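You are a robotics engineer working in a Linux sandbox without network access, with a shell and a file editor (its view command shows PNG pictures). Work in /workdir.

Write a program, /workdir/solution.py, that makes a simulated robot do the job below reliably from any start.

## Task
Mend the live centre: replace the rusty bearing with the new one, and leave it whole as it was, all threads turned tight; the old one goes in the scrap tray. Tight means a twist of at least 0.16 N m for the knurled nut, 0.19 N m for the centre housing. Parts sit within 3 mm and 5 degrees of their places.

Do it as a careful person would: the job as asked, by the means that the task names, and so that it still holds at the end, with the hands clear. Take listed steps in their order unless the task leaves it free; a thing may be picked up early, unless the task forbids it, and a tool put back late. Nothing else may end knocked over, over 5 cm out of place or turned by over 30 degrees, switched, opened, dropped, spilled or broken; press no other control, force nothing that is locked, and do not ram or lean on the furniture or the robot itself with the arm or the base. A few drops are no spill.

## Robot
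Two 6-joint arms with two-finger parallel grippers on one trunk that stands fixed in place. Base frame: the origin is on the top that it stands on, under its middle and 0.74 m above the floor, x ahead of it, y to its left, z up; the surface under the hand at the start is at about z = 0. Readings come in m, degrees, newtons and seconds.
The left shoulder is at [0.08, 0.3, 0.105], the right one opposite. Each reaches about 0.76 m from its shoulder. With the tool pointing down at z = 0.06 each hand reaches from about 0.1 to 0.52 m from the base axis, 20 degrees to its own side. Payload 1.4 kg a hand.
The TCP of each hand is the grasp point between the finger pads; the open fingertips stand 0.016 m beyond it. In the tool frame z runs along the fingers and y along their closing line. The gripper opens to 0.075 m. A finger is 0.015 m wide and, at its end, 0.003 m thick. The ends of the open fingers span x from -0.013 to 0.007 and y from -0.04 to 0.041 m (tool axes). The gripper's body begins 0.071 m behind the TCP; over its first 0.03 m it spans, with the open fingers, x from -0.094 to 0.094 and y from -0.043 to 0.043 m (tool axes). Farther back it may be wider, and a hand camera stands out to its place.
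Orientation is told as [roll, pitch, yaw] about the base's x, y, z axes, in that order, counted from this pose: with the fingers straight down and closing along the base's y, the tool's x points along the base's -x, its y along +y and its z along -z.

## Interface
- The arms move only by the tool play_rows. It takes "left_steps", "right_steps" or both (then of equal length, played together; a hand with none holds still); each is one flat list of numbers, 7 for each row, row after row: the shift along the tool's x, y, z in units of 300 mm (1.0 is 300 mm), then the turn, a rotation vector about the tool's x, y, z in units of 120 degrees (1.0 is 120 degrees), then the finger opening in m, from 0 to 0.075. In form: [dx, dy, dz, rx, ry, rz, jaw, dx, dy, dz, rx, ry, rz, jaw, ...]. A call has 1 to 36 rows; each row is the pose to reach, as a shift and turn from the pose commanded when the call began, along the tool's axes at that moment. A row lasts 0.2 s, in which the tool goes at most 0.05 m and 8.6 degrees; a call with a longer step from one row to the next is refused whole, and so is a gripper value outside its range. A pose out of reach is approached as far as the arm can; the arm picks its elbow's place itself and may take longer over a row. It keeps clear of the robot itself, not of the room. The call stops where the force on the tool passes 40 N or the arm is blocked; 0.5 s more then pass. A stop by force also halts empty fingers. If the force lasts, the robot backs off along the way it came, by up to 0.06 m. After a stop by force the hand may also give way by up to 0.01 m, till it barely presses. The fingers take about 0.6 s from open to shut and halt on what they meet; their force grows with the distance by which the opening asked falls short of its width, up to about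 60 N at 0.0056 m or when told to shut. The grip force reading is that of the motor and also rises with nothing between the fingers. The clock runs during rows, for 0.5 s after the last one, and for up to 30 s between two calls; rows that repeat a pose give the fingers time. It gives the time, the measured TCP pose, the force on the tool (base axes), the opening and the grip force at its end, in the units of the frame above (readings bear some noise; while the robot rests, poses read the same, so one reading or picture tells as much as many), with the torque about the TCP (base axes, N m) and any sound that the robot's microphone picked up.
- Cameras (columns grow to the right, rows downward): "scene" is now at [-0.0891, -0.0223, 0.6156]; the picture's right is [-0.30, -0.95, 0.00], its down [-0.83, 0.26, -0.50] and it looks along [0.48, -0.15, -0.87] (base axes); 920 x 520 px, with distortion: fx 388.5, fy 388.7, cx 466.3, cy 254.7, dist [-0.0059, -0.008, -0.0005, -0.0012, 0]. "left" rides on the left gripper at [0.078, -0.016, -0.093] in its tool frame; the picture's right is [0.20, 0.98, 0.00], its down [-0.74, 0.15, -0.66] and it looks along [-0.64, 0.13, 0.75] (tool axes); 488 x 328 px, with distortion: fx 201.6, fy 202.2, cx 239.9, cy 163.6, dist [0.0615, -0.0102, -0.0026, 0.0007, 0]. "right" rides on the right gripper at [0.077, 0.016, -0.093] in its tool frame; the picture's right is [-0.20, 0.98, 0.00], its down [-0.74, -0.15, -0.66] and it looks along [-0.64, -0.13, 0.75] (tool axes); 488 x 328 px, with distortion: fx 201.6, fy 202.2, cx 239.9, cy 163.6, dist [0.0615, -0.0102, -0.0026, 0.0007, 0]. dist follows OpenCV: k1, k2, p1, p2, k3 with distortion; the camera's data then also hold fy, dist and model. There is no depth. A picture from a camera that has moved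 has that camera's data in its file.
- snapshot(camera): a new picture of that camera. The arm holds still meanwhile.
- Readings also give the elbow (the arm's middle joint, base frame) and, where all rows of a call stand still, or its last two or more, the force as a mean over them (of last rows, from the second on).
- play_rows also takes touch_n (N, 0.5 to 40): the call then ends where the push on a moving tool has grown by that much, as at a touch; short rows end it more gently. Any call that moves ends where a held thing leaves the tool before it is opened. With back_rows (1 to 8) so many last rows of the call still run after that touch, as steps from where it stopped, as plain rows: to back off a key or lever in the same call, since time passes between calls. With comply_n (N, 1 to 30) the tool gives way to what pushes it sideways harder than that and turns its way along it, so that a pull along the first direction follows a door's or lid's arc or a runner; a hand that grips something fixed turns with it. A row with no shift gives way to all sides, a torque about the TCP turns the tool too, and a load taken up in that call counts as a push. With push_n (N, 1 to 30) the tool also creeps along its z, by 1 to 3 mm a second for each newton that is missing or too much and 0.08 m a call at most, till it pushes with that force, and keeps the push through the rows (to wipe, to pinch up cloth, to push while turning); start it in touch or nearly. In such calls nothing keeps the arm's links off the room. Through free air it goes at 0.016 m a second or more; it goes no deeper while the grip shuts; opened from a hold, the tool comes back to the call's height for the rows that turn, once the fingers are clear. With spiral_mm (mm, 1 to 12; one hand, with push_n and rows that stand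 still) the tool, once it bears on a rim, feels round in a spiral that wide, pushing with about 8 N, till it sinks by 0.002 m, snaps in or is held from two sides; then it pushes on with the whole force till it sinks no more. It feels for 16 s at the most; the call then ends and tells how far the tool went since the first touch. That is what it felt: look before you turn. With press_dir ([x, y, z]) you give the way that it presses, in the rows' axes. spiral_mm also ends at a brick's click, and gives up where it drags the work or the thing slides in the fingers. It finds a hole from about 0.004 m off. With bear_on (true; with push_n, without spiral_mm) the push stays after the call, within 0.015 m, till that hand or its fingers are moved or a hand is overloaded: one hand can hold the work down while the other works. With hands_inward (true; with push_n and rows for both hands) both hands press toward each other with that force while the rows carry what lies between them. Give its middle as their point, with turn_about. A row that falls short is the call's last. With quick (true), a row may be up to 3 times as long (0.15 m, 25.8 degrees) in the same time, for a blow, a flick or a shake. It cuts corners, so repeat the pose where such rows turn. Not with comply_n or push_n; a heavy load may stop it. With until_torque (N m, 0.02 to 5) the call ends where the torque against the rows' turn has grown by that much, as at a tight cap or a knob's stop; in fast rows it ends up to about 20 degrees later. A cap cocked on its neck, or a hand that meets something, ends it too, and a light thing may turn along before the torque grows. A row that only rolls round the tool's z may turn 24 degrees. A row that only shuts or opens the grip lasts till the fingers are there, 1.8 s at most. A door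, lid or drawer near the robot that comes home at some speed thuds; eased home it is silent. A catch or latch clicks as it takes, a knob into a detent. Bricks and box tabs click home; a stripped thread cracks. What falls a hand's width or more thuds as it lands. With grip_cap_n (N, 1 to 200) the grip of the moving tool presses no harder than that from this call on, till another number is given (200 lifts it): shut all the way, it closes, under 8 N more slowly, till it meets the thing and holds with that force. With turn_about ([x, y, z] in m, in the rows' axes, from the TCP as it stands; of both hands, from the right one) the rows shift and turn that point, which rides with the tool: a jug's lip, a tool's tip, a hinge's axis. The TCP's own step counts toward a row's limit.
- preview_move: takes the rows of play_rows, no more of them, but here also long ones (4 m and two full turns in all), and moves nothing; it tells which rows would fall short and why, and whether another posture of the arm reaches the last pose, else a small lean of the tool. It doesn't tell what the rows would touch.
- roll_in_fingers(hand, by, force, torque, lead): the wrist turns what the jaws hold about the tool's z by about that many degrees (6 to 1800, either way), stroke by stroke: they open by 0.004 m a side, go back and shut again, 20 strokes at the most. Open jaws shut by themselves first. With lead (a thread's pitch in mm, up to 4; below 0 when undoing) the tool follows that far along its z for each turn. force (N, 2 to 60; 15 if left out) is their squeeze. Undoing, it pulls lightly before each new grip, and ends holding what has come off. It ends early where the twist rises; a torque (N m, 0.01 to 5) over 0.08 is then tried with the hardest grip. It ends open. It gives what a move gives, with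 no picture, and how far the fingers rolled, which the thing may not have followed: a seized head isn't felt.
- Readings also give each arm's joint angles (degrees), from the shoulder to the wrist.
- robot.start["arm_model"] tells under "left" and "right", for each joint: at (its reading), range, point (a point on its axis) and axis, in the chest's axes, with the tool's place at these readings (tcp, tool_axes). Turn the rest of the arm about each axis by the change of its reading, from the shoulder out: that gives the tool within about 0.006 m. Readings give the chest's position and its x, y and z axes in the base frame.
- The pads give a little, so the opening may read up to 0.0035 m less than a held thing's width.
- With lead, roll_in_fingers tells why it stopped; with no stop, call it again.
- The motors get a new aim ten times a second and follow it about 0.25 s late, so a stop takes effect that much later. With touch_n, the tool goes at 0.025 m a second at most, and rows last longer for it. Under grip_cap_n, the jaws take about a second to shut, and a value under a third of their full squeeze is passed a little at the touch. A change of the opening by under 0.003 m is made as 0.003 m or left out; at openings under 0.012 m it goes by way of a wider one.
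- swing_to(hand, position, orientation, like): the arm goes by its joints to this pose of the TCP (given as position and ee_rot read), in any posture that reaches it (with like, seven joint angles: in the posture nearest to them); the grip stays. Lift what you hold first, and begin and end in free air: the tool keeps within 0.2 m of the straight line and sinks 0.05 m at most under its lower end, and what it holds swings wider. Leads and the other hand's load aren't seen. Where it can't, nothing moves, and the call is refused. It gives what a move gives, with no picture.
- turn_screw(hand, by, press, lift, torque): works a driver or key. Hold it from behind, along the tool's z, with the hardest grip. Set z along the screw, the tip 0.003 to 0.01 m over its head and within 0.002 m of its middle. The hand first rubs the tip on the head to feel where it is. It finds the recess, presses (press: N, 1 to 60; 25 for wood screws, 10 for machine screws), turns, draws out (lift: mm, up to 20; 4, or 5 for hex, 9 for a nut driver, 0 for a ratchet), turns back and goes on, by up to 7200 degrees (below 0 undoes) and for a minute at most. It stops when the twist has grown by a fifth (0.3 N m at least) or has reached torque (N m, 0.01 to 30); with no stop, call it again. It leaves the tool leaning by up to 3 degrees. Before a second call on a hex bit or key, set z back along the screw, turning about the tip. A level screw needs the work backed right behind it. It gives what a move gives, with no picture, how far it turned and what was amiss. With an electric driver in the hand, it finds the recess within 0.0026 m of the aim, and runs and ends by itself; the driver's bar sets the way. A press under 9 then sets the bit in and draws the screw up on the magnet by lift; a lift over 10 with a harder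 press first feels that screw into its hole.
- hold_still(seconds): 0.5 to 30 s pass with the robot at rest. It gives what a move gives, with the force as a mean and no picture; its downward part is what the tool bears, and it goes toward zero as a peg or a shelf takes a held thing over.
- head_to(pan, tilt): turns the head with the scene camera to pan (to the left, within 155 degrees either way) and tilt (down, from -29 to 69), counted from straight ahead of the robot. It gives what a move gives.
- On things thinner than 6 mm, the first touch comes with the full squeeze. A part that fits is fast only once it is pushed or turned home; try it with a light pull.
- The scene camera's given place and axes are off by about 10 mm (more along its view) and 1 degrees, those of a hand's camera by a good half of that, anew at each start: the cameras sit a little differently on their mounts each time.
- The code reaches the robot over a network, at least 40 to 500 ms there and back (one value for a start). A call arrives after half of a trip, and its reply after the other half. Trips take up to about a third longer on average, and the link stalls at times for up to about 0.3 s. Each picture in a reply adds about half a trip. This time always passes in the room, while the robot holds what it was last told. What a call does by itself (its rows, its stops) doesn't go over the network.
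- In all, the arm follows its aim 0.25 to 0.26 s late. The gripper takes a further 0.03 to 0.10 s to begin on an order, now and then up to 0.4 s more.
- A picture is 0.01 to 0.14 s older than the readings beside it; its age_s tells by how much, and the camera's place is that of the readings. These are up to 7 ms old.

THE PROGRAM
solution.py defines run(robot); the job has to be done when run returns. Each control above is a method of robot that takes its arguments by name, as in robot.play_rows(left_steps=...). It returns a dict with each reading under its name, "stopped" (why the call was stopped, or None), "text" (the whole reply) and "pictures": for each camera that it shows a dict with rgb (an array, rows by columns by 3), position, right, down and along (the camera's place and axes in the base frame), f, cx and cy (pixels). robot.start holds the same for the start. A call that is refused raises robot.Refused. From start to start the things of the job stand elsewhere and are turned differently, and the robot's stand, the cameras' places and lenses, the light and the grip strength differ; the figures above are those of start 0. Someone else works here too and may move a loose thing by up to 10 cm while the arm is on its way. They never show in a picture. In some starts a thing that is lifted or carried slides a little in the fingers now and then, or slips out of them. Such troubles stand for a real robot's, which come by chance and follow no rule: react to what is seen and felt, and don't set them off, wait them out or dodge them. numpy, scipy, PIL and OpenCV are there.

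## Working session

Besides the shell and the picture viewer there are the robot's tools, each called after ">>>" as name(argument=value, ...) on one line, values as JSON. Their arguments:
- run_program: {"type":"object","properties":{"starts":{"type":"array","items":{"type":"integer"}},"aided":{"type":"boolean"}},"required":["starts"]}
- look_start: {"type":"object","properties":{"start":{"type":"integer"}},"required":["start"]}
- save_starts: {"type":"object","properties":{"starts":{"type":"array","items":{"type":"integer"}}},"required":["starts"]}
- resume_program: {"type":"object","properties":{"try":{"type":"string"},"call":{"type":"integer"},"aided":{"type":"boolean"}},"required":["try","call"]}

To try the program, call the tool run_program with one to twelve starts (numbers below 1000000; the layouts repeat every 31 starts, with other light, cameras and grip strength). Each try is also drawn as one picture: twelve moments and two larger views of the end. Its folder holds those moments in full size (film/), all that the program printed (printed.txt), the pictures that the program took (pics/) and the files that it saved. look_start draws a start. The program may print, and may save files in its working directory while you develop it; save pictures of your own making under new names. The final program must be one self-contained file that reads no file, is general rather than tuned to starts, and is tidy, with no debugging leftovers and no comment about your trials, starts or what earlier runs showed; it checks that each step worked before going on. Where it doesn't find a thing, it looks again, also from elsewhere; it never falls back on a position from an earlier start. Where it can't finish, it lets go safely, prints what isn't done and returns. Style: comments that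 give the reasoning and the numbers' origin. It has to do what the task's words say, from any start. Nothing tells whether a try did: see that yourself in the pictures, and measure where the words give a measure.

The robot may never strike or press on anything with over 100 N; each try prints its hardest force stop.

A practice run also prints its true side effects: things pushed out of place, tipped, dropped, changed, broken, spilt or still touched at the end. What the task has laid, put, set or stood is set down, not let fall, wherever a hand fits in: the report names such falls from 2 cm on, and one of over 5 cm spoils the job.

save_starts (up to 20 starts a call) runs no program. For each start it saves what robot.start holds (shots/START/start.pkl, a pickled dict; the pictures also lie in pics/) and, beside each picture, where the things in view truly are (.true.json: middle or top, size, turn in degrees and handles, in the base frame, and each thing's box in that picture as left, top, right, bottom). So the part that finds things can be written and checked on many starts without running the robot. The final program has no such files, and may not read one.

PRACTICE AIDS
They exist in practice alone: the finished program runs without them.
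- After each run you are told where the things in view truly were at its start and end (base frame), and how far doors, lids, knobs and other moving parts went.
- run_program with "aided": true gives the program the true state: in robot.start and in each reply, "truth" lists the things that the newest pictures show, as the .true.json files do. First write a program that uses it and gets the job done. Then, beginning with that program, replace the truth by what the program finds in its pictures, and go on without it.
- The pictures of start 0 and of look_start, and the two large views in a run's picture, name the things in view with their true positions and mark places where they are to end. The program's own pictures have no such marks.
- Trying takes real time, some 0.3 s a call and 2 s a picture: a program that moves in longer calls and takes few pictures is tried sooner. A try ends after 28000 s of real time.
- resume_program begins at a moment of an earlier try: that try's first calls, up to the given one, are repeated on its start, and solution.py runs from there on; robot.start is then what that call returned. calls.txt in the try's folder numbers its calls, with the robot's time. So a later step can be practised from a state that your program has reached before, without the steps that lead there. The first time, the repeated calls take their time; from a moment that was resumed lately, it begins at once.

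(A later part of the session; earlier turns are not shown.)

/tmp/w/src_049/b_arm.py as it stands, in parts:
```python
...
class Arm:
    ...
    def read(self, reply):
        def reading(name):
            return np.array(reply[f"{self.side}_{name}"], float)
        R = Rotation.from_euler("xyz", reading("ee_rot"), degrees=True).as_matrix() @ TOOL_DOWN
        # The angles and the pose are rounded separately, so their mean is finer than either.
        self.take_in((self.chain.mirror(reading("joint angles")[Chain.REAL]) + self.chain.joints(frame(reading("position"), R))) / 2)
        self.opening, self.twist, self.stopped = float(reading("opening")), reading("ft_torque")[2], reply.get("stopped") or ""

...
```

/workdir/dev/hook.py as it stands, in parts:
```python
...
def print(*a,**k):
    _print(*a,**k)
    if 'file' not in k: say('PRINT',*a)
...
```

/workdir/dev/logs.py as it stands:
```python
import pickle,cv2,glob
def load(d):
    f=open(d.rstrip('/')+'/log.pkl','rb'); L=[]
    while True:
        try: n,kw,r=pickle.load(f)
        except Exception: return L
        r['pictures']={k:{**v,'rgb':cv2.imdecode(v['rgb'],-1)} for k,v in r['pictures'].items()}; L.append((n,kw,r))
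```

```bash
cd /workdir; cat dev/src/c_space.py; cat dev/src/a_geometry.py
```

```text
from b_arm import *


# ---------------------------------------------------------------- keeping clear

# Balls [x, y, z, radius] in the tool frame that cover the half-open fingers with their long heels,
# the gripper's body, the camera on its rod and the wrist (from the cameras' pictures of the hand).
# This is the right hand; the left one is its mirror image.
HAND = np.array([[x, side * y, z, r] for x, y, z, r in [
    (-0.002, 0.026, 0.010, 0.006), (-0.010, 0.026, -0.010, 0.015), (-0.036, 0.032, -0.038, 0.020),
    (-0.008, 0.038, -0.052, 0.020), (-0.072, 0.035, -0.056, 0.021), (-0.068, 0.016, -0.088, 0.027),
    (-0.016, 0.018, -0.080, 0.026)] for side in (-1, 1)]
    + [[-0.044, 0, -0.125, 0.032], [-0.044, 0, -0.170, 0.036], [0.086, 0.016, -0.103, 0.018], [0.04, 0.008, -0.112, 0.012]])
BULKY = np.flatnonzero(HAND[:, 2] < -0.05)  # the balls that must also stay off the table
ALONG_LINKS = np.maximum(0, 1 - np.abs(np.arange(0.5, 2.1, 0.25)[:, None] - np.arange(4)))
AMPLE = 0.03                                # more room than this is not sought


def block(at, half=(0, 0), radius=0.0, top=0.0, yaw=0.0, lean=0.0, bottom=-1.0):
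    """An obstacle: an upright box with rounded sides, whose front (-y) may lean back."""
    return np.array([at[0], at[1], yaw, *half, radius, bottom, top, lean])


# The robot's fixed parts.  The mast leans back over its round base; a foot blocks up to its pedestal's top.
MAST = [block((0, 0), radius=0.05, top=0.051), block((-0.054, 0), (0, 0.088), 0.028, 0.8, 90, 21.5)]
FOOT, FOOT_TOP = (0.035, 0.100), 0.058
# The robot keeps wider of itself than the balls would.  To about 5 mm, preview_move keeps these corners
# of the shut fingers, the gripper and the camera out of the shapes in self_clearance.
CORNERS = np.array([[x, side * y, z] for side in (-1, 1) for x, y, z in [
    (15, 5, -5), (0, 16, -5), (-54, 15, -11), (9, 21, -35), (-29, 23, -35), (9, 31, -61), (-32, 35, -61), (-91, 38, -61)]]
    + [[-103, 32, -66], [-110, -18, -80], [0, 47, -75], [0, -47, -75], [110, 13, -134], [95, 38, -119], [88, 4, -110]]) / 1000


def distances(points, blocks):
    """From each point (last axis but one) to each block (last axis)."""
    x, y, yaw, half_x, half_y, radius, bottom, top, lean = np.array(blocks, np.float32).T
    points = points.astype(np.float32)
    dx, dy, z = points[..., :1] - x, points[..., 1:2] - y, points[..., 2:]
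    u, v = np.abs(dx * cosd(yaw) + dy * sind(yaw)) - half_x, dy * cosd(yaw) - dx * sind(yaw)
    v = np.maximum(v - half_y, z * sind(lean) - (v + half_y) * cosd(lean))
    beside = np.hypot(np.maximum(u, 0), np.maximum(v, 0)) - radius
    return np.hypot(np.maximum(beside, 0), np.maximum(np.maximum(z - top, bottom - z), 0))


def spread(arm, points, fingers, by):
    """This arm's own set of points of the right hand, with the first ones moved apart by so much."""
    points = points.copy()
    points[:fingers, 1] += np.sign(points[:fingers, 1]) * by / 2
    points[:, 1] *= -np.sign(arm.base[1])
    return points


def self_clearance(arm, q):
    """The hand's room to the mast, the feet, the shoulders and its own upper arm."""
    corners, bones = apply(arm.chain.forward(q), spread(arm, CORNERS, 16, arm.span)), arm.chain.skeleton(q)
    off, upper = corners - bones[..., :1, :], bones[..., 1:2, :] - bones[..., :1, :]
    along = np.clip((off * upper).sum(-1, keepdims=True) / arm.chain.links[0] ** 2, 0, 1)
    from_foot = stack(corners[..., 0], np.abs(corners[..., 1]), corners[..., 2]) - np.r_[np.abs(arm.base), 0]
    beyond = np.abs(from_foot) - [*FOOT, 0.076]
    return np.minimum.reduce([norm(beyond.clip(min=0)) + beyond.max(-1).clip(max=0) - 0.001, norm(from_foot - 0.099 * UP) - 0.064,
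                              norm(off - along * upper) - 0.045, distances(corners, MAST).min(-1)]).min(-1) - arm.berth


def body(arm, q):
    """The centres and radii of the balls that cover the arm and what it holds."""
    balls = spread(arm, HAND, 10, arm.span - arm.SPAN)
    if arm.held:
        balls = np.vstack([balls, np.c_[apply(arm.grasp, arm.held.balls[:, :3]), arm.held.balls[:, 3]]])
    bones = arm.chain.skeleton(q)
    # The motor of joint 5 stands out from the wrist, square to the last link.
    motor = bones[..., 3, :] + 0.85 * np.cross(bones[..., 3, :] - bones[..., 2, :], about(2, q[..., 0])[..., 1])
    centres = np.concatenate([apply(arm.chain.forward(q), balls[:, :3]), ALONG_LINKS @ bones, motor[..., None, :]], -2)
    return centres, np.r_[balls[:, 3], [0.04] * (len(ALONG_LINKS) + 1)]


def clearance(arm, poses, blocks, give=90):
    """The least room round the arm at each pose; -1 if out of reach or leaning by `give` to reach."""
    readings = arm.joints(poses)
    tool = arm.placed(readings, arm.error)
    q = arm.chain.joints(tool)
    centres, radii = body(arm, q)
    room = (distances(centres, blocks).min(-1) - radii).min(-1)
    over_table = (centres[..., 2] - radii)[..., BULKY].min(-1)
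    able = ((readings > arm.chain.limits[0] + 1.8) & (readings < arm.chain.limits[1] - 1.8)).all(-1)
    able &= readings[..., 2] > arm.chain.crook + 15     # a straight elbow cannot place the hand
    able &= (tool * tool_frame(poses))[..., :3, 2].sum(-1) > cosd(give)
    # The robot refuses by its readings, but bumps where it truly is.
    return np.where(able, np.minimum.reduce([room, over_table, self_clearance(arm, readings), self_clearance(arm, q)]), -1)


def placing(point, in_tool, yaw, tilt):
    """The poses that put a point of the tool frame at a point of the world."""
    R = tool_frame(stack(0, 0, 0, yaw, tilt))[..., :3, :3]
    return stack(*np.moveaxis(point - (R @ in_tool[..., None])[..., 0], -1, 0), yaw, tilt)


def stances(arm, points, in_tool, blocks, tilts=(0,), yaws=np.arange(-110, 111, 5), give=3, face=None):
    """For each set of points (last axes: n by 3), the best [yaw, tilt] to visit them, and its room.

    Given the normal of a `face` at the first point, the camera should have a good view of it from the last.
    """
    yaw, tilt = lattice(yaws, tilts).T
    absolute = arm.bearing_to(points[..., :1, :]) + yaw
    poses = placing(points[..., None, :, :], in_tool, absolute[..., None], tilt[:, None])
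    room = clearance(arm, poses, blocks, give).min(-1)
    # With room enough, an upright hand in line with the arm is the most exact.
    score = np.minimum(room, AMPLE) + 2 * np.minimum(room, 0.01) - 4e-5 * np.abs(yaw - arm.whim) - 4e-4 * np.abs(tilt - tilts[0])
    if face is not None:
        rays = apply(tool_frame(poses[:, -1]), HAND[-2:-1, :3])[:, 0] - points[0]
        score += distances(points[0] + rays * np.linspace(0.25, 0.9, 6)[:, None, None], blocks).min((0, -1)).clip(max=0.018)
        score += 0.04 * np.abs(rays @ face / norm(rays)).clip(max=0.65)
    for bad in arm.barred:
        score -= 0.02 * ((norm(poses[..., :3] - bad[:3]) < 0.04) & (norm(wrap(poses[..., 3:] - bad[3:]) * [1, 2.5]) < 22)).any(-1)
    best = np.argmax(score, -1)[..., None]
    return stack(*(np.take_along_axis(np.broadcast_to(v, room.shape), best, -1)[..., 0] for v in (absolute, tilt, room)))


def route(arm, goal, blocks, pace=1.0, keep_tilt=False):
    """Rows of poses from here to the goal by way of two corners, found by random search."""
    ahead = arm.chain.limits[:, 0].mean()

    def polar(pose):
        bearing = wrap(arm.bearing_to(pose) - ahead) + ahead
        return np.array([bearing, norm(pose[:2] - arm.base), pose[2], wrap(pose[3] - bearing), pose[4]])

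    def paths(corners, n):
        knots = np.concatenate([np.broadcast_to(ends[:1], (len(corners), 1, 5)), corners,
                                np.broadcast_to(ends[1:], (len(corners), 1, 5))], 1)
        weights = np.maximum(0, 1 - np.abs(np.linspace(0, 3, 3 * n + 1)[:, None] - np.arange(4)))
        bearing, r, z, yaw, tilt = np.moveaxis(weights @ knots, -1, 0)
        poses = stack(arm.base[0] + r * cosd(bearing), arm.base[1] + r * sind(bearing), z, yaw + bearing, tilt)
        room = clearance(arm, poses, blocks, 4 if keep_tilt else 90)
        steps = np.diff(poses, axis=1)
        # A row goes 0.055 m or 16 degrees in the open, less where it is tight.
        slow = np.clip(AMPLE / np.maximum(room[:, 1:], 1e-4), 1, 2.5)
        return poses, room, np.maximum(norm(steps[..., :3]) / 0.055, norm(steps[..., 3:]) / 16) * slow

    ends = np.array([polar(arm.pose), polar(goal)])
    best = np.linspace(*ends, 4)[1:3]
    scatter = np.array([12, 0.05, 0.04, 30, 0 if keep_tilt else 8])
    tries = np.array([best] + [np.c_[ends[:, :2], np.maximum(ends[:, 2], z), ends[:, 3:]] for z in np.arange(0.06, 0.36, 0.03)])
    for fineness, scale in lattice((10, 20, 30), (1, 1.5, 0.6, 0.3, 2, 1, 0.5, 0.25)):     # a coarse check may step over the shaft
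        poses, room, rows = paths(tries, int(fineness))
        floor = np.minimum(poses[:, 0, 2], poses[:, -1, 2])[:, None].clip(max=0.05)
        lack = np.maximum(1 - room / AMPLE, 0).clip(max=3) + 50 * np.maximum(floor - poses[..., 2], 0)
        k = np.argmin(rows.sum(1) + (3 * lack[:, 1:] ** 2 * (rows + 0.1)).sum(1))
        best, least = tries[k], min(room[k, 0], room[k, -1], AMPLE)
        poses, room, rows = (v[0] for v in paths(best[None], 30))
        if room.min() > least - 0.003 and (k == 0 or scale < 1) or room.min() > least / 2 and scale < 0.5:
            break
        tries = best + RANDOM.normal(size=(120, 2, 5)) * scatter * scale
        tries[0] = best
    if room.min() < min(room[0], room[-1], 0.002) - 0.002 or room[-1] < -0.5:
        raise Trouble("there is no clear way for the arm")
    clock = np.r_[0, np.cumsum(rows + 1e-6)] / pace
    n = int(clock[-1]) + 2
    speed = np.minimum(np.minimum(np.arange(n) + 1, n - np.arange(n) - 0.3), 2)     # eased at both ends
    return stack(*(np.interp(np.cumsum(speed) / speed.sum() * clock[-1], clock, column) for column in poses.T))
"""Mend the live centre: strip it down to the rusty bearing, swap that, and build it up again.

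The head camera lays out the table.  One arm does the job, steered by its hand camera: each look
at the fixture corrects the arm's joint offsets, and each loose part is looked at before it is
taken.  Lengths are in m, angles in degrees, unless a comment says otherwise.  A "pose" is
[x, y, z, yaw, tilt] of the TCP; a positive tilt leans the fingers away from the hand camera.
"""
from contextlib import suppress
from dataclasses import dataclass

import cv2
import numpy as np
from scipy.spatial import KDTree
from scipy.spatial.transform import Rotation

UP = np.array([0.0, 0.0, 1.0])
TOOL_DOWN = np.diag([-1.0, 1.0, -1.0])      # the tool's axes where ee_rot reads zero
RANDOM = np.random.default_rng(0)


class Trouble(Exception):
    """A step did not work out."""


class Missed(Trouble):
    """The fingers shut on less than the part."""


class Cramped(Trouble):
    """The hand has no room at a place."""


# ---------------------------------------------------------------- geometry

def sind(a):
    return np.sin(np.radians(a))


def cosd(a):
    return np.cos(np.radians(a))


def atand(y, x):
    return np.degrees(np.arctan2(y, x))


def wrap(a):
    return (a + 180) % 360 - 180


def norm(v):
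    return np.linalg.norm(v, axis=-1)


def stack(*columns):
    return np.stack(np.broadcast_arrays(*columns), -1).astype(float)


def lattice(*axes):
    """All combinations of the given values, one to a row."""
    return stack(*np.meshgrid(*axes, indexing="ij")).reshape(-1, len(axes))


def about(axis, angle):
    """Rotation matrices about x (0), y (1) or z (2)."""
    i, j = (axis + 1) % 3, (axis + 2) % 3
    R = np.zeros(np.shape(angle) + (3, 3))
    R[..., axis, axis] = 1
    R[..., i, i] = R[..., j, j] = cosd(angle)
    R[..., j, i] = sind(angle)
    R[..., i, j] = -sind(angle)
    return R


def frame(p, R=np.eye(3)):
    M = np.zeros(np.broadcast_shapes(np.shape(p)[:-1], R.shape[:-2]) + (4, 4))
    M[..., :3, :3], M[..., :3, 3], M[..., 3, 3] = R, p, 1
    return M


def inverse(M):
    return np.linalg.inv(M)


def apply(M, points):
    return points @ np.swapaxes(M[..., :3, :3], -1, -2) + M[..., None, :3, 3]


def nudge(x):
    """The frame of a shift and a rotation vector (radians)."""
    return frame(x[..., :3], Rotation.from_rotvec(x[..., 3:]).as_matrix())


def nudge_of(M):
    return np.concatenate([M[..., :3, 3], Rotation.from_matrix(M[..., :3, :3]).as_rotvec()], -1)


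def tool_frame(pose):
    return frame(pose[..., :3], about(2, pose[..., 3]) @ about(1, -pose[..., 4]) @ TOOL_DOWN)


def pose_of(M):
    return np.r_[M[:3, 3], atand(-M[0, 1], M[1, 1]), atand(-M[2, 0], -M[2, 2])]


def moved(pose, by=(0, 0, 0), yaw=0):
    return pose + np.r_[by, yaw, 0]


class Chain:
    """Closed-form kinematics of one arm, from robot.start["arm_model"].

    Joints 2 to 4 bend in the upright plane that joint 1 turns; 5 and 6 cross in the wrist.
    The left arm's angles are mirrored so that one set of formulas serves both.
    """
    REAL = [0, 1, 3, 4, 5, 6]               # the third of the seven readings is no joint
    MIDDLE = np.array([0, 0, 0, 0, 90, 0])

    def __init__(self, model, chest):
        points = np.array(model["point"])[self.REAL] + chest
        axes = np.array(model["axis"])[self.REAL]
        self.sign = np.where([1, 0, 0, 0, 1, 1], axes[0, 2], 1)
        self.limits = np.sort(self.mirror(np.array(model["range"])[self.REAL].T), 0)
        wrist = points[5] + axes[5] * ((points[4] - points[5]) @ axes[5])
        self.base = np.r_[points[0, :2], points[1, 2]]
        self.out = norm(points[1] - self.base)
        self.links = norm(np.diff([*points[1:4], wrist], axis=0))
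        at = self.mirror(np.array(model["at"])[self.REAL])
        forearm = points[3] - points[2]
        self.crook = at[1] + at[2] - atand(norm(forearm[:2]), forearm[2])
        self.hand = np.array(model["tool_axes"]) @ (np.array(model["tcp"]) + chest - wrist)

    def mirror(self, q):
        return (q - self.MIDDLE) * self.sign + self.MIDDLE

    def skeleton(self, q):
        """Shoulder, elbow, end of the forearm and wrist."""
        lean = np.cumsum(q[..., 1:4], -1) - [0, self.crook, 0]
        sums = np.triu(np.ones((4, 4)))[1:] * self.links[:, None]
        r = self.out + sind(lean) @ sums
        return self.base + stack(r * cosd(q[..., :1]), r * sind(q[..., :1]), cosd(lean) @ sums)

    def forward(self, q):
        R = (about(2, q[..., 0]) @ about(1, q[..., 1:4].sum(-1) - 180) @ about(0, 90 - q[..., 4])
             @ about(2, -q[..., 5]) @ TOOL_DOWN)
        return frame(self.skeleton(q)[..., 3, :] + R @ self.hand, R)

    def joints(self, M):
        """The elbow-up angles for these tool frames; a stretched arm where they are too far."""
        upper, fore, last = self.links
        wrist = M[..., :3, 3] - M[..., :3, :3] @ self.hand - self.base
        turn = atand(wrist[..., 1], wrist[..., 0])
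        R = about(2, -turn) @ M[..., :3, :3] @ TOOL_DOWN
        lean = 180 + atand(R[..., 0, 2], R[..., 2, 2])
        r = norm(wrist[..., :2]) - self.out - last * sind(lean)
        z = wrist[..., 2] - last * cosd(lean)
        bend = np.degrees(np.arccos(np.clip((r * r + z * z - upper ** 2 - fore ** 2) / (2 * upper * fore), -1, 1)))
        shoulder = atand(r, z) - atand(fore * sind(bend), upper + fore * cosd(bend))
        return stack(turn, shoulder, bend + self.crook, lean - shoulder - bend - self.crook,
                     90 + np.degrees(np.arcsin(R[..., 1, 2])), -atand(R[..., 1, 0], R[..., 1, 1]))
```

```bash
cd /workdir; cat dev/x13.py; cat dev/inject.py; cat dev/build.py; cat dev/dry.py; cat /tmp/w/sum.sh
```

```text
KEY={'knurled nut':'nut','green seal':'seal','red bearing':'red','distance ring':'distance','thrust race':'thrust','brass spacer':'brass','centre housing':'housing'}
def true_of(part): return truth(KEY.get(part.name,part.name))
def upset(job,arm,part,kind,rng):
    """puts the held part into an odd pose"""
    global TILTS
    say('INJECT',part.name,kind)
    if kind=='lie':
        for _ in range(40):
            spots,strain=job.free_spots([arm],0.09); spot=spots[rng.integers(len(spots))]
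            try:
                yaw,tilt=job.stance(arm,spot+np.outer([0.002,0.06],UP),arm.grasp[:3,3],tilts=(level_tilt(arm),),yaws=np.array([rng.uniform(-50,50)]))
                d=about(2,yaw)[:,0]*rng.choice([1,-1]); ends=spot+np.outer([0.05,0.1,0.15],d)
                if norm(ends[:,None]-job.free).min(1).max()<0.012 and distances(ends+0.01*UP,job.blocks(arm)).min()>0.05 and clearance(arm,placing(spot+0.07*d+0.12*UP,TCP,yaw,tilt)[None],job.blocks(arm))[0]>0.01: break
            except Trouble: pass
        job.go(arm,placing(spot+0.05*UP,arm.grasp[:3,3],yaw,tilt),rest=1); arm.line(placing(spot,arm.grasp[:3,3],yaw,tilt),load=0,rest=1)
        arm.grip(0.0,grip_cap_n=12); arm.line(moved(arm.pose,0.065*d-0.008*UP),step=0.01); arm.held=None; arm.grip(0.07); arm.line(moved(arm.pose,0.08*UP),rest=8)
    elif kind=='edge':
        Job.park(job,arm,part); keep=TILTS; TILTS=(-33,-30,-27,-24,-20); lt=job.least_tilt; job.least_tilt=lambda:0
        try:
            arm.span=part.gape
            for _ in range(3):
                if not arm.held: job.take_up_ring(arm,part)
        finally: TILTS=keep; job.least_tilt=lt
        if not arm.held: raise Trouble('not retaken')
        for _ in range(60):
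            spots,strain=job.free_spots([arm],0.04); spot=spots[rng.integers(len(spots))]
            try: yaw,tilt=job.stance(arm,spot+np.outer([0.016,0.06],UP),arm.grasp[:3,3],tilts=(47,),yaws=np.array([rng.uniform(-70,70)])); break
            except Trouble: pass
        job.go(arm,placing(spot+0.06*UP,arm.grasp[:3,3],yaw,tilt),rest=1); job.set_down(arm,part,spot,yaw,tilt)
    else:
        for _ in range(60):
            if kind=='plate':
                p=rng.uniform(-1,1,2)*np.add(PLATE,0.012)
                if (np.abs(p)<np.add(CLAMP,part.radius*0.7)).all(): continue
                spot=job.fixture[:3]+about(2,job.fixture[3])@np.r_[p,0.04 if (np.abs(p)<np.add(CLAMP,part.radius)).all() else 0.018]
            elif kind=='tray': spot=job.tray[:3]*[1,1,0]+about(2,job.tray[3])@np.r_[rng.uniform(-1,1,2)*np.add(TRAY,0.008),0.033]
            elif kind=='ring':
                o=[p for p in job.parts[1:] if p.spot is not None]; spot=o[rng.integers(len(o))].spot+about(2,rng.uniform(0,360))@[rng.uniform(0.012,0.024),0,0.022]
            elif kind=='mast': spot=about(2,rng.uniform(-110,110))@[rng.uniform(0.066,0.08),0,0.004]
            elif kind=='foot': spot=np.r_[rng.uniform(0.01,0.11),np.sign(arm.base[1])*rng.uniform(0.165,0.185),0.004]
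            try: yaw,tilt=job.stance(arm,spot+np.outer([0,0.04],UP),arm.grasp[:3,3],tilts=TILTS+(40,46)); break
            except Trouble: pass
        job.go(arm,placing(spot+0.04*UP,arm.grasp[:3,3],yaw,tilt),rest=1); arm.line(placing(spot,arm.grasp[:3,3],yaw,tilt),rest=1); job.let_go(arm,0.04)
    part.spot=None; return arm

class Test(Job):
    pending=None
    def park(s,arm,part,taker=None):
        if not s.pending: return Job.park(s,arm,part,taker)
        kind,s.pending=s.pending,None
        if kind=='tray' and (s.tray is None or s.scrapper() is not arm): kind='edge'
        upset(s,arm,part,kind,s.rng)
        part.sure=False; s.look(arm); s.t0=_LAST['clock']; say('UPSET',part.name,kind,true_of(part))
        raise Trouble('injected')
def run(robot):
    job=Test(robot); job.rng=np.random.default_rng(int(abs(robot.start['right_position'][0])*1e5)); kinds=list(job.rng.permutation(['edge']*3+['plate']*2+['tray','ring','mast']))+['lie']
    job.map_table(); job.calibrate(job.arm)
    for part in (job.housing,job.nut,*job.rings,job.rusty,job.new):
        job.pending=kind=kinds.pop(); job.t0=_LAST['clock']
        try: job.carry(part,job.park); res='ok'
        except Trouble as e: res='skip '+str(e)
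        say('RESULT',part.name,kind,res,round(_LAST['clock']-job.t0),true_of(part))
KEY={'knurled nut':'nut','green seal':'seal','red bearing':'red','distance ring':'distance','thrust race':'thrust','brass spacer':'brass','centre housing':'housing'}
def true_of(part): return truth(KEY.get(part.name,part.name))
def upset(job,arm,part,kind,rng):
    """puts the held part into an odd pose"""
    global TILTS
    say('INJECT',part.name,kind)
    if kind=='lie':
        for _ in range(40):
            spots,strain=job.free_spots([arm],0.09); spot=spots[rng.integers(len(spots))]
            try:
                yaw,tilt=job.stance(arm,spot+np.outer([0.002,0.06],UP),arm.grasp[:3,3],tilts=(level_tilt(arm),),yaws=np.array([rng.uniform(-50,50)]))
                d=about(2,yaw)[:,0]*rng.choice([1,-1]); ends=spot+np.outer([0.05,0.1,0.15],d)
                if norm(ends[:,None]-job.free).min(1).max()<0.012 and distances(ends+0.01*UP,job.blocks(arm)).min()>0.05 and clearance(arm,placing(spot+0.07*d+0.12*UP,TCP,yaw,tilt)[None],job.blocks(arm))[0]>0.01: break
            except Trouble: pass
        job.go(arm,placing(spot+0.05*UP,arm.grasp[:3,3],yaw,tilt),rest=1); arm.line(placing(spot,arm.grasp[:3,3],yaw,tilt),load=0,rest=1)
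        arm.grip(0.0,grip_cap_n=12); arm.line(moved(arm.pose,0.065*d-0.008*UP),step=0.01); arm.held=None; arm.grip(0.07); arm.line(moved(arm.pose,0.08*UP),rest=8)
    elif kind=='edge':
        Job.park(job,arm,part); keep=TILTS; TILTS=(-33,-30,-27,-24,-20); lt=job.least_tilt; job.least_tilt=lambda:0
        try:
            arm.span=part.gape
            for _ in range(3):
                if not arm.held: job.take_up_ring(arm,part)
        finally: TILTS=keep; job.least_tilt=lt
        if not arm.held: raise Trouble('not retaken')
        for _ in range(60):
            spots,strain=job.free_spots([arm],0.04); spot=spots[rng.integers(len(spots))]
            try: yaw,tilt=job.stance(arm,spot+np.outer([0.016,0.06],UP),arm.grasp[:3,3],tilts=(47,),yaws=np.array([rng.uniform(-70,70)])); break
            except Trouble: pass
        job.go(arm,placing(spot+0.06*UP,arm.grasp[:3,3],yaw,tilt),rest=1); job.set_down(arm,part,spot,yaw,tilt)
    else:
        for _ in range(60):
            if kind=='plate':
                p=rng.uniform(-1,1,2)*np.add(PLATE,0.012)
                if (np.abs(p)<np.add(CLAMP,part.radius*0.7)).all(): continue
                spot=job.fixture[:3]+about(2,job.fixture[3])@np.r_[p,0.04 if (np.abs(p)<np.add(CLAMP,part.radius)).all() else 0.018]
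            elif kind=='tray': spot=job.tray[:3]*[1,1,0]+about(2,job.tray[3])@np.r_[rng.uniform(-1,1,2)*np.add(TRAY,0.008),0.033]
            elif kind=='ring':
                o=[p for p in job.parts[1:] if p.spot is not None]; spot=o[rng.integers(len(o))].spot+about(2,rng.uniform(0,360))@[rng.uniform(0.012,0.024),0,0.022]
            elif kind=='mast': spot=about(2,rng.uniform(-110,110))@[rng.uniform(0.066,0.08),0,0.004]
            elif kind=='foot': spot=np.r_[rng.uniform(0.01,0.11),np.sign(arm.base[1])*rng.uniform(0.165,0.185),0.004]
            try: yaw,tilt=job.stance(arm,spot+np.outer([0,0.04],UP),arm.grasp[:3,3],tilts=TILTS+(40,46)); break
            except Trouble: pass
        job.go(arm,placing(spot+0.04*UP,arm.grasp[:3,3],yaw,tilt),rest=1); arm.line(placing(spot,arm.grasp[:3,3],yaw,tilt),rest=1); job.let_go(arm,0.04)
    part.spot=None; return arm
"""build.py final | dev [extra.py]: joins dev/src/*.py into solution.py"""
import sys,glob,re
mode=sys.argv[1]; out=''
for f in sorted(glob.glob('/workdir/dev/src/[a-z]_*.py')):
    s=open(f).read(); s=re.sub(r'^from [a-z]_\w+ import \*\n','',s,flags=re.M)
    if mode=='final': s=re.sub(r'^.*#DEV\n','',s,flags=re.M)
    out+=s
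if mode!='final':
    for f in sys.argv[2:]: out+='\n\n'+open(f).read()
    out+='\n\n'+open('/workdir/dev/hook.py').read()
open('/workdir/solution.py','w').write(out); compile(out,'solution.py','exec'); print(len(out.splitlines()),'lines')
"""Kinematic dry run of the whole job: python3 dev/dry.py [-v] starts..."""
import sys,glob,pickle,json,time,builtins,traceback; sys.path[:0]=['/workdir/dev','/workdir/dev/src']
from logs import load
V='-v' in sys.argv; 
builtins.say=(lambda *a:print(*a)) if V else (lambda *a:None); builtins.keep_view=lambda *a:None; builtins.tint_of=lambda *a:''; builtins.check_held=lambda a:None
import g_job,b_arm
from g_job import *
np.set_printoptions(precision=3,suppress=True,linewidth=200)
class Robot:
    class Refused(Exception): pass
    def __init__(s,k):
        d=sorted(glob.glob(f'/workdir/runs/017_start{k}')+glob.glob(f'/workdir/runs/019_start{k}')+glob.glob(f'/workdir/runs/020_start{k}')+glob.glob(f'/workdir/runs/02[3-9]_start{k}'))
        for x in d[::-1]:
            L=load(x); P=[l[2] for l in L if l[0]=='snapshot' and 'scene' in l[2]['pictures']]
            if P: break
        s.start=L[0][2]; s.pic=P[0]; s.k=k
    def head_to(s,**k): pass
    def snapshot(s,**k): return s.pic
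class FV:
    layers=np.ones((2,2,4))
    def project(s,p): return p
    def sample(s,im,p): return np.ones(len(p))
J=[None]; S={}
def follow(arm,q,jaw=None,rest=0,load=None,**o):
    job=J[0]; poses=arm.placed(q,arm.error)[:,:3,3]; n=len(q)
    arm.stopped=''; arm.twist=0.4
    if 'until_torque' in o and J[0].now.turned<0: arm.stopped='torque'; return False
    dense=np.vstack([np.linspace(a,b,5)[1:] for a,b in zip([arm.q,*q],q)])
    near=[p for p in job.parts if p.spot is not None and norm(poses[:,:2]-p.spot[:2]).min()<0.018]
    w=near+(['shaft'] if norm(poses[:,:2]-job.fixture[:2]).max()<0.04 else [])+(['tray'] if job.tray is not None and norm(poses[:,:2]-job.tray[:2]).max()<0.03 else [])
    bl=job.blocks(arm,w); c,r=body(arm,dense); D=distances(c,bl)-r[:,None]; k=np.unravel_index(D.argmin(),D.shape)
    sc=self_clearance(arm,dense).min(); lim=np.minimum(dense-arm.chain.limits[0],arm.chain.limits[1]-dense).min(0)
    who=[f.name for f in traceback.extract_stack() if f.filename.endswith(('g_job.py','f_bench.py'))][2:] or ['stow']
    S['rows']+=n+rest+4; S['calls']+=1
    if D.min()<0.006 or sc<0.001 or lim.min()<1.5: S['warn'].append(f"{S['step']} {'/'.join(who)} room {D.min()*1000:.0f} (start {D[0].min()*1000:.0f}) ball {k[1]} block {k[2]} self {sc*1000:.0f} lim j{lim.argmin()+1} {lim.min():.1f}")
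    if job.housing.spot is not None and job.housing not in w: S['hous']=min(S['hous'],(distances(c,job.housing.blocks(job.housing.spot))-r[:,None]).min())
    arm.q=q[-1]; arm.aim=arm.q; arm.way=np.zeros(6); arm.miss=np.zeros(6)
    if jaw is not None: arm.jaw=float(np.ravel(jaw)[-1])
    if load is not None: arm.load=load
    return True
Arm.steer=follow; Arm.has=lambda s,p,slid=0:s.jaw==0
def touch(s,pose,beyond=0): s.line(pose,step=0.008,rest=1); return 0.0
Arm.touch_down=touch
class Dry(Job):
    def look(s,arm): S['looks']+=1; return FV()
    def sight_fixture(s,arm): arm.calibrated=True; return s.look(arm)
    def sight_held(s,*a): return True
    def sight_taken(s,*a): pass
    def sight_mounted(s,part,view,*a): return np.zeros(3)
    def watch(s): pass
    def find_camera(s,arm,view): arm.camera_share=1; arm.camera=arm.told_camera
    def draw_out(s,arm,part):
        b=part.spot; Job.draw_out(s,arm,part); print('    draw_out',part.name,arm.side,b,part.spot)
    def gauge(s,arm): pass
    def is_bare(s,*a): return True
    def sight_loose(s,arm,part): s.look(arm); return True
    def spy_tray(s,view): return True if isinstance(view,FV) else Job.spy_tray(s,view)
    def map_table(s):
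        Job.map_table(s)
        if s.robot.k==0: s.tray=np.array([0.15,-0.49,0,92])
    def start_thread(s,*a): return True
    def stroke(s,part,first,last,*a,**k):
        s.now=part; t=part.turned; r=Job.stroke(s,part,first,last,*a,**k)
        if r: part.turned=0
        return r
    def swing(s,part):
        r=Job.swing(s,part); S['swing'][part.name[:3]]=tuple(map(int,r)); return r
    def carry(s,part,put):
        S['step']=f'{part.name}:{put.__name__}'; return Job.carry(s,part,put)
    def recover(s): raise RuntimeError('recover')
    def set_down(s,arm,part,spot,*a):
        S['spots'].append((part.name[:3],arm.side[0],*(spot[:2]*1000).round().astype(int).tolist())); Job.set_down(s,arm,part,spot,*a)
if __name__=='__main__':
  for k in [int(a) for a in sys.argv[1:] if a!='-v'] or range(31):
    S.update(rows=0,calls=0,looks=0,warn=[],step='',swing={},hous=9,spots=[]); t=time.time()
    job=J[0]=Dry(Robot(k)); g_job.print=(lambda *a: print('   ',*a) if 'is tight' not in a[0] else None)
    try: job.mend(); res='ok'
    except Exception as e: res=f"FAIL {S['step']} {e} "+' '.join(f'{f.name}:{f.lineno}' for f in traceback.extract_tb((e.__context__ or e).__traceback__))
    print(k,job.arm and job.arm.side,res,f"t~{S['rows']*0.2:.0f} calls {S['calls']} looks {S['looks']} cpu {time.time()-t:.0f} swing {S['swing']} hous {S['hous']*1000:.0f} {[x for x in S['spots'] if x[0] in('cen','new','rus')]}")
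    if V: print(S['spots'])
    for w in S['warn'][:(99 if V else 4)]: print('      ',w)
for d in /workdir/runs/$1_start*; do [ -f $d/out.txt ] || continue; h=$(grep -c "PRINT The centre housing did not go on" $d/out.txt); n=$(grep -c "PRINT The knurled nut did not go on" $d/out.txt); r=$(grep "did not go on" $d/out.txt | grep -vc "housing\|nut"); t=$(grep -c "trying again" $d/out.txt); echo -n "$(basename $d) H$h N$n R$r o$((t-h-n-r)) $(grep -c 'is mended' $d/out.txt) | "; done; echo
```

```bash
cd /workdir; cp -r dev/src /tmp/w/src_050; python3 - <<'E'
import sys; sys.path.insert(0,'/workdir/dev'); from ed import *
G='/workdir/dev/src/g_job.py'; F='/workdir/dev/src/f_bench.py'
print(open('/workdir/dev/ed.py').read())
E
grep -h "dipped to\|pull: rose\|=== knurled nut: mount" runs/04[4589]_*/out.txt runs/050_start1{28,29,30,31,33,34,36,38,39}/out.txt | grep -B1 "pull: rose" | grep -v "^--" | paste - - | sed 's/[][]/ /g' | awk '{print $5, $8}' | sort -n | tr '\n' ';'
```

```text
def sub(f,a,b):
    p='/workdir/dev/src/'+f; s=open(p).read(); assert s.count(a)==1,(f,a,s.count(a)); open(p,'w').write(s.replace(a,b))
def between(f,a,b,new):
    p='/workdir/dev/src/'+f; s=open(p).read(); assert s.count(a)==1,(f,a,s.count(a)); i=s.index(a); j=s.index(b,i) if b else len(s); open(p,'w').write(s[:i]+new+s[j:])

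-4.1 0.7;-3.91 0.5;-3.87 0.9;-3.82 0.7;-3.81 0.7;-3.65 0.2;-3.46 0.4;-3.45 0.4;-3.32 0.6;-3.31 0.6;-3.31 0.6;-3.28 0.5;-3.26 0.8;-3.26 0.8;-3.23 0.5;-3.21 0.7;-3.19 0.9;-3.16 0.6;-3.15 0.5;-3.13 1.0;-3.12 0.6;-3.11 0.7;-3.08 0.4;-3.04 0.6;-3.03 0.5;-3.02 0.4;-2.97 0.4;-2.92 0.4;-2.91 3.1;-2.87 4.3;-2.82 0.5;-2.73 0.8;-2.72 0.6;-2.68 0.9;-2.58 4.6;-2.55 4.7;-2.52 0.3;-2.49 0.5;-2.46 5.2;-2.35 0.8;-2.32 0.9;-2.32 4.7;-2.25 0.8;-2.22 5.8;-2.2 5.2;-2.14 5.7;-2.01 0.2;-1.92 1.0;-1.9 4.0;-1.86 5.1;-1.79 0.9;-1.79 6.1;-1.66 0.8;-1.57 5.5;-1.53 0.0;-1.51 5.4;-1.51 6.6;-1.43 3.6;-1.33 5.5;-1.25 4.8;-1.24 0.2;-0.95 0.7;-0.54 -0.0;
```

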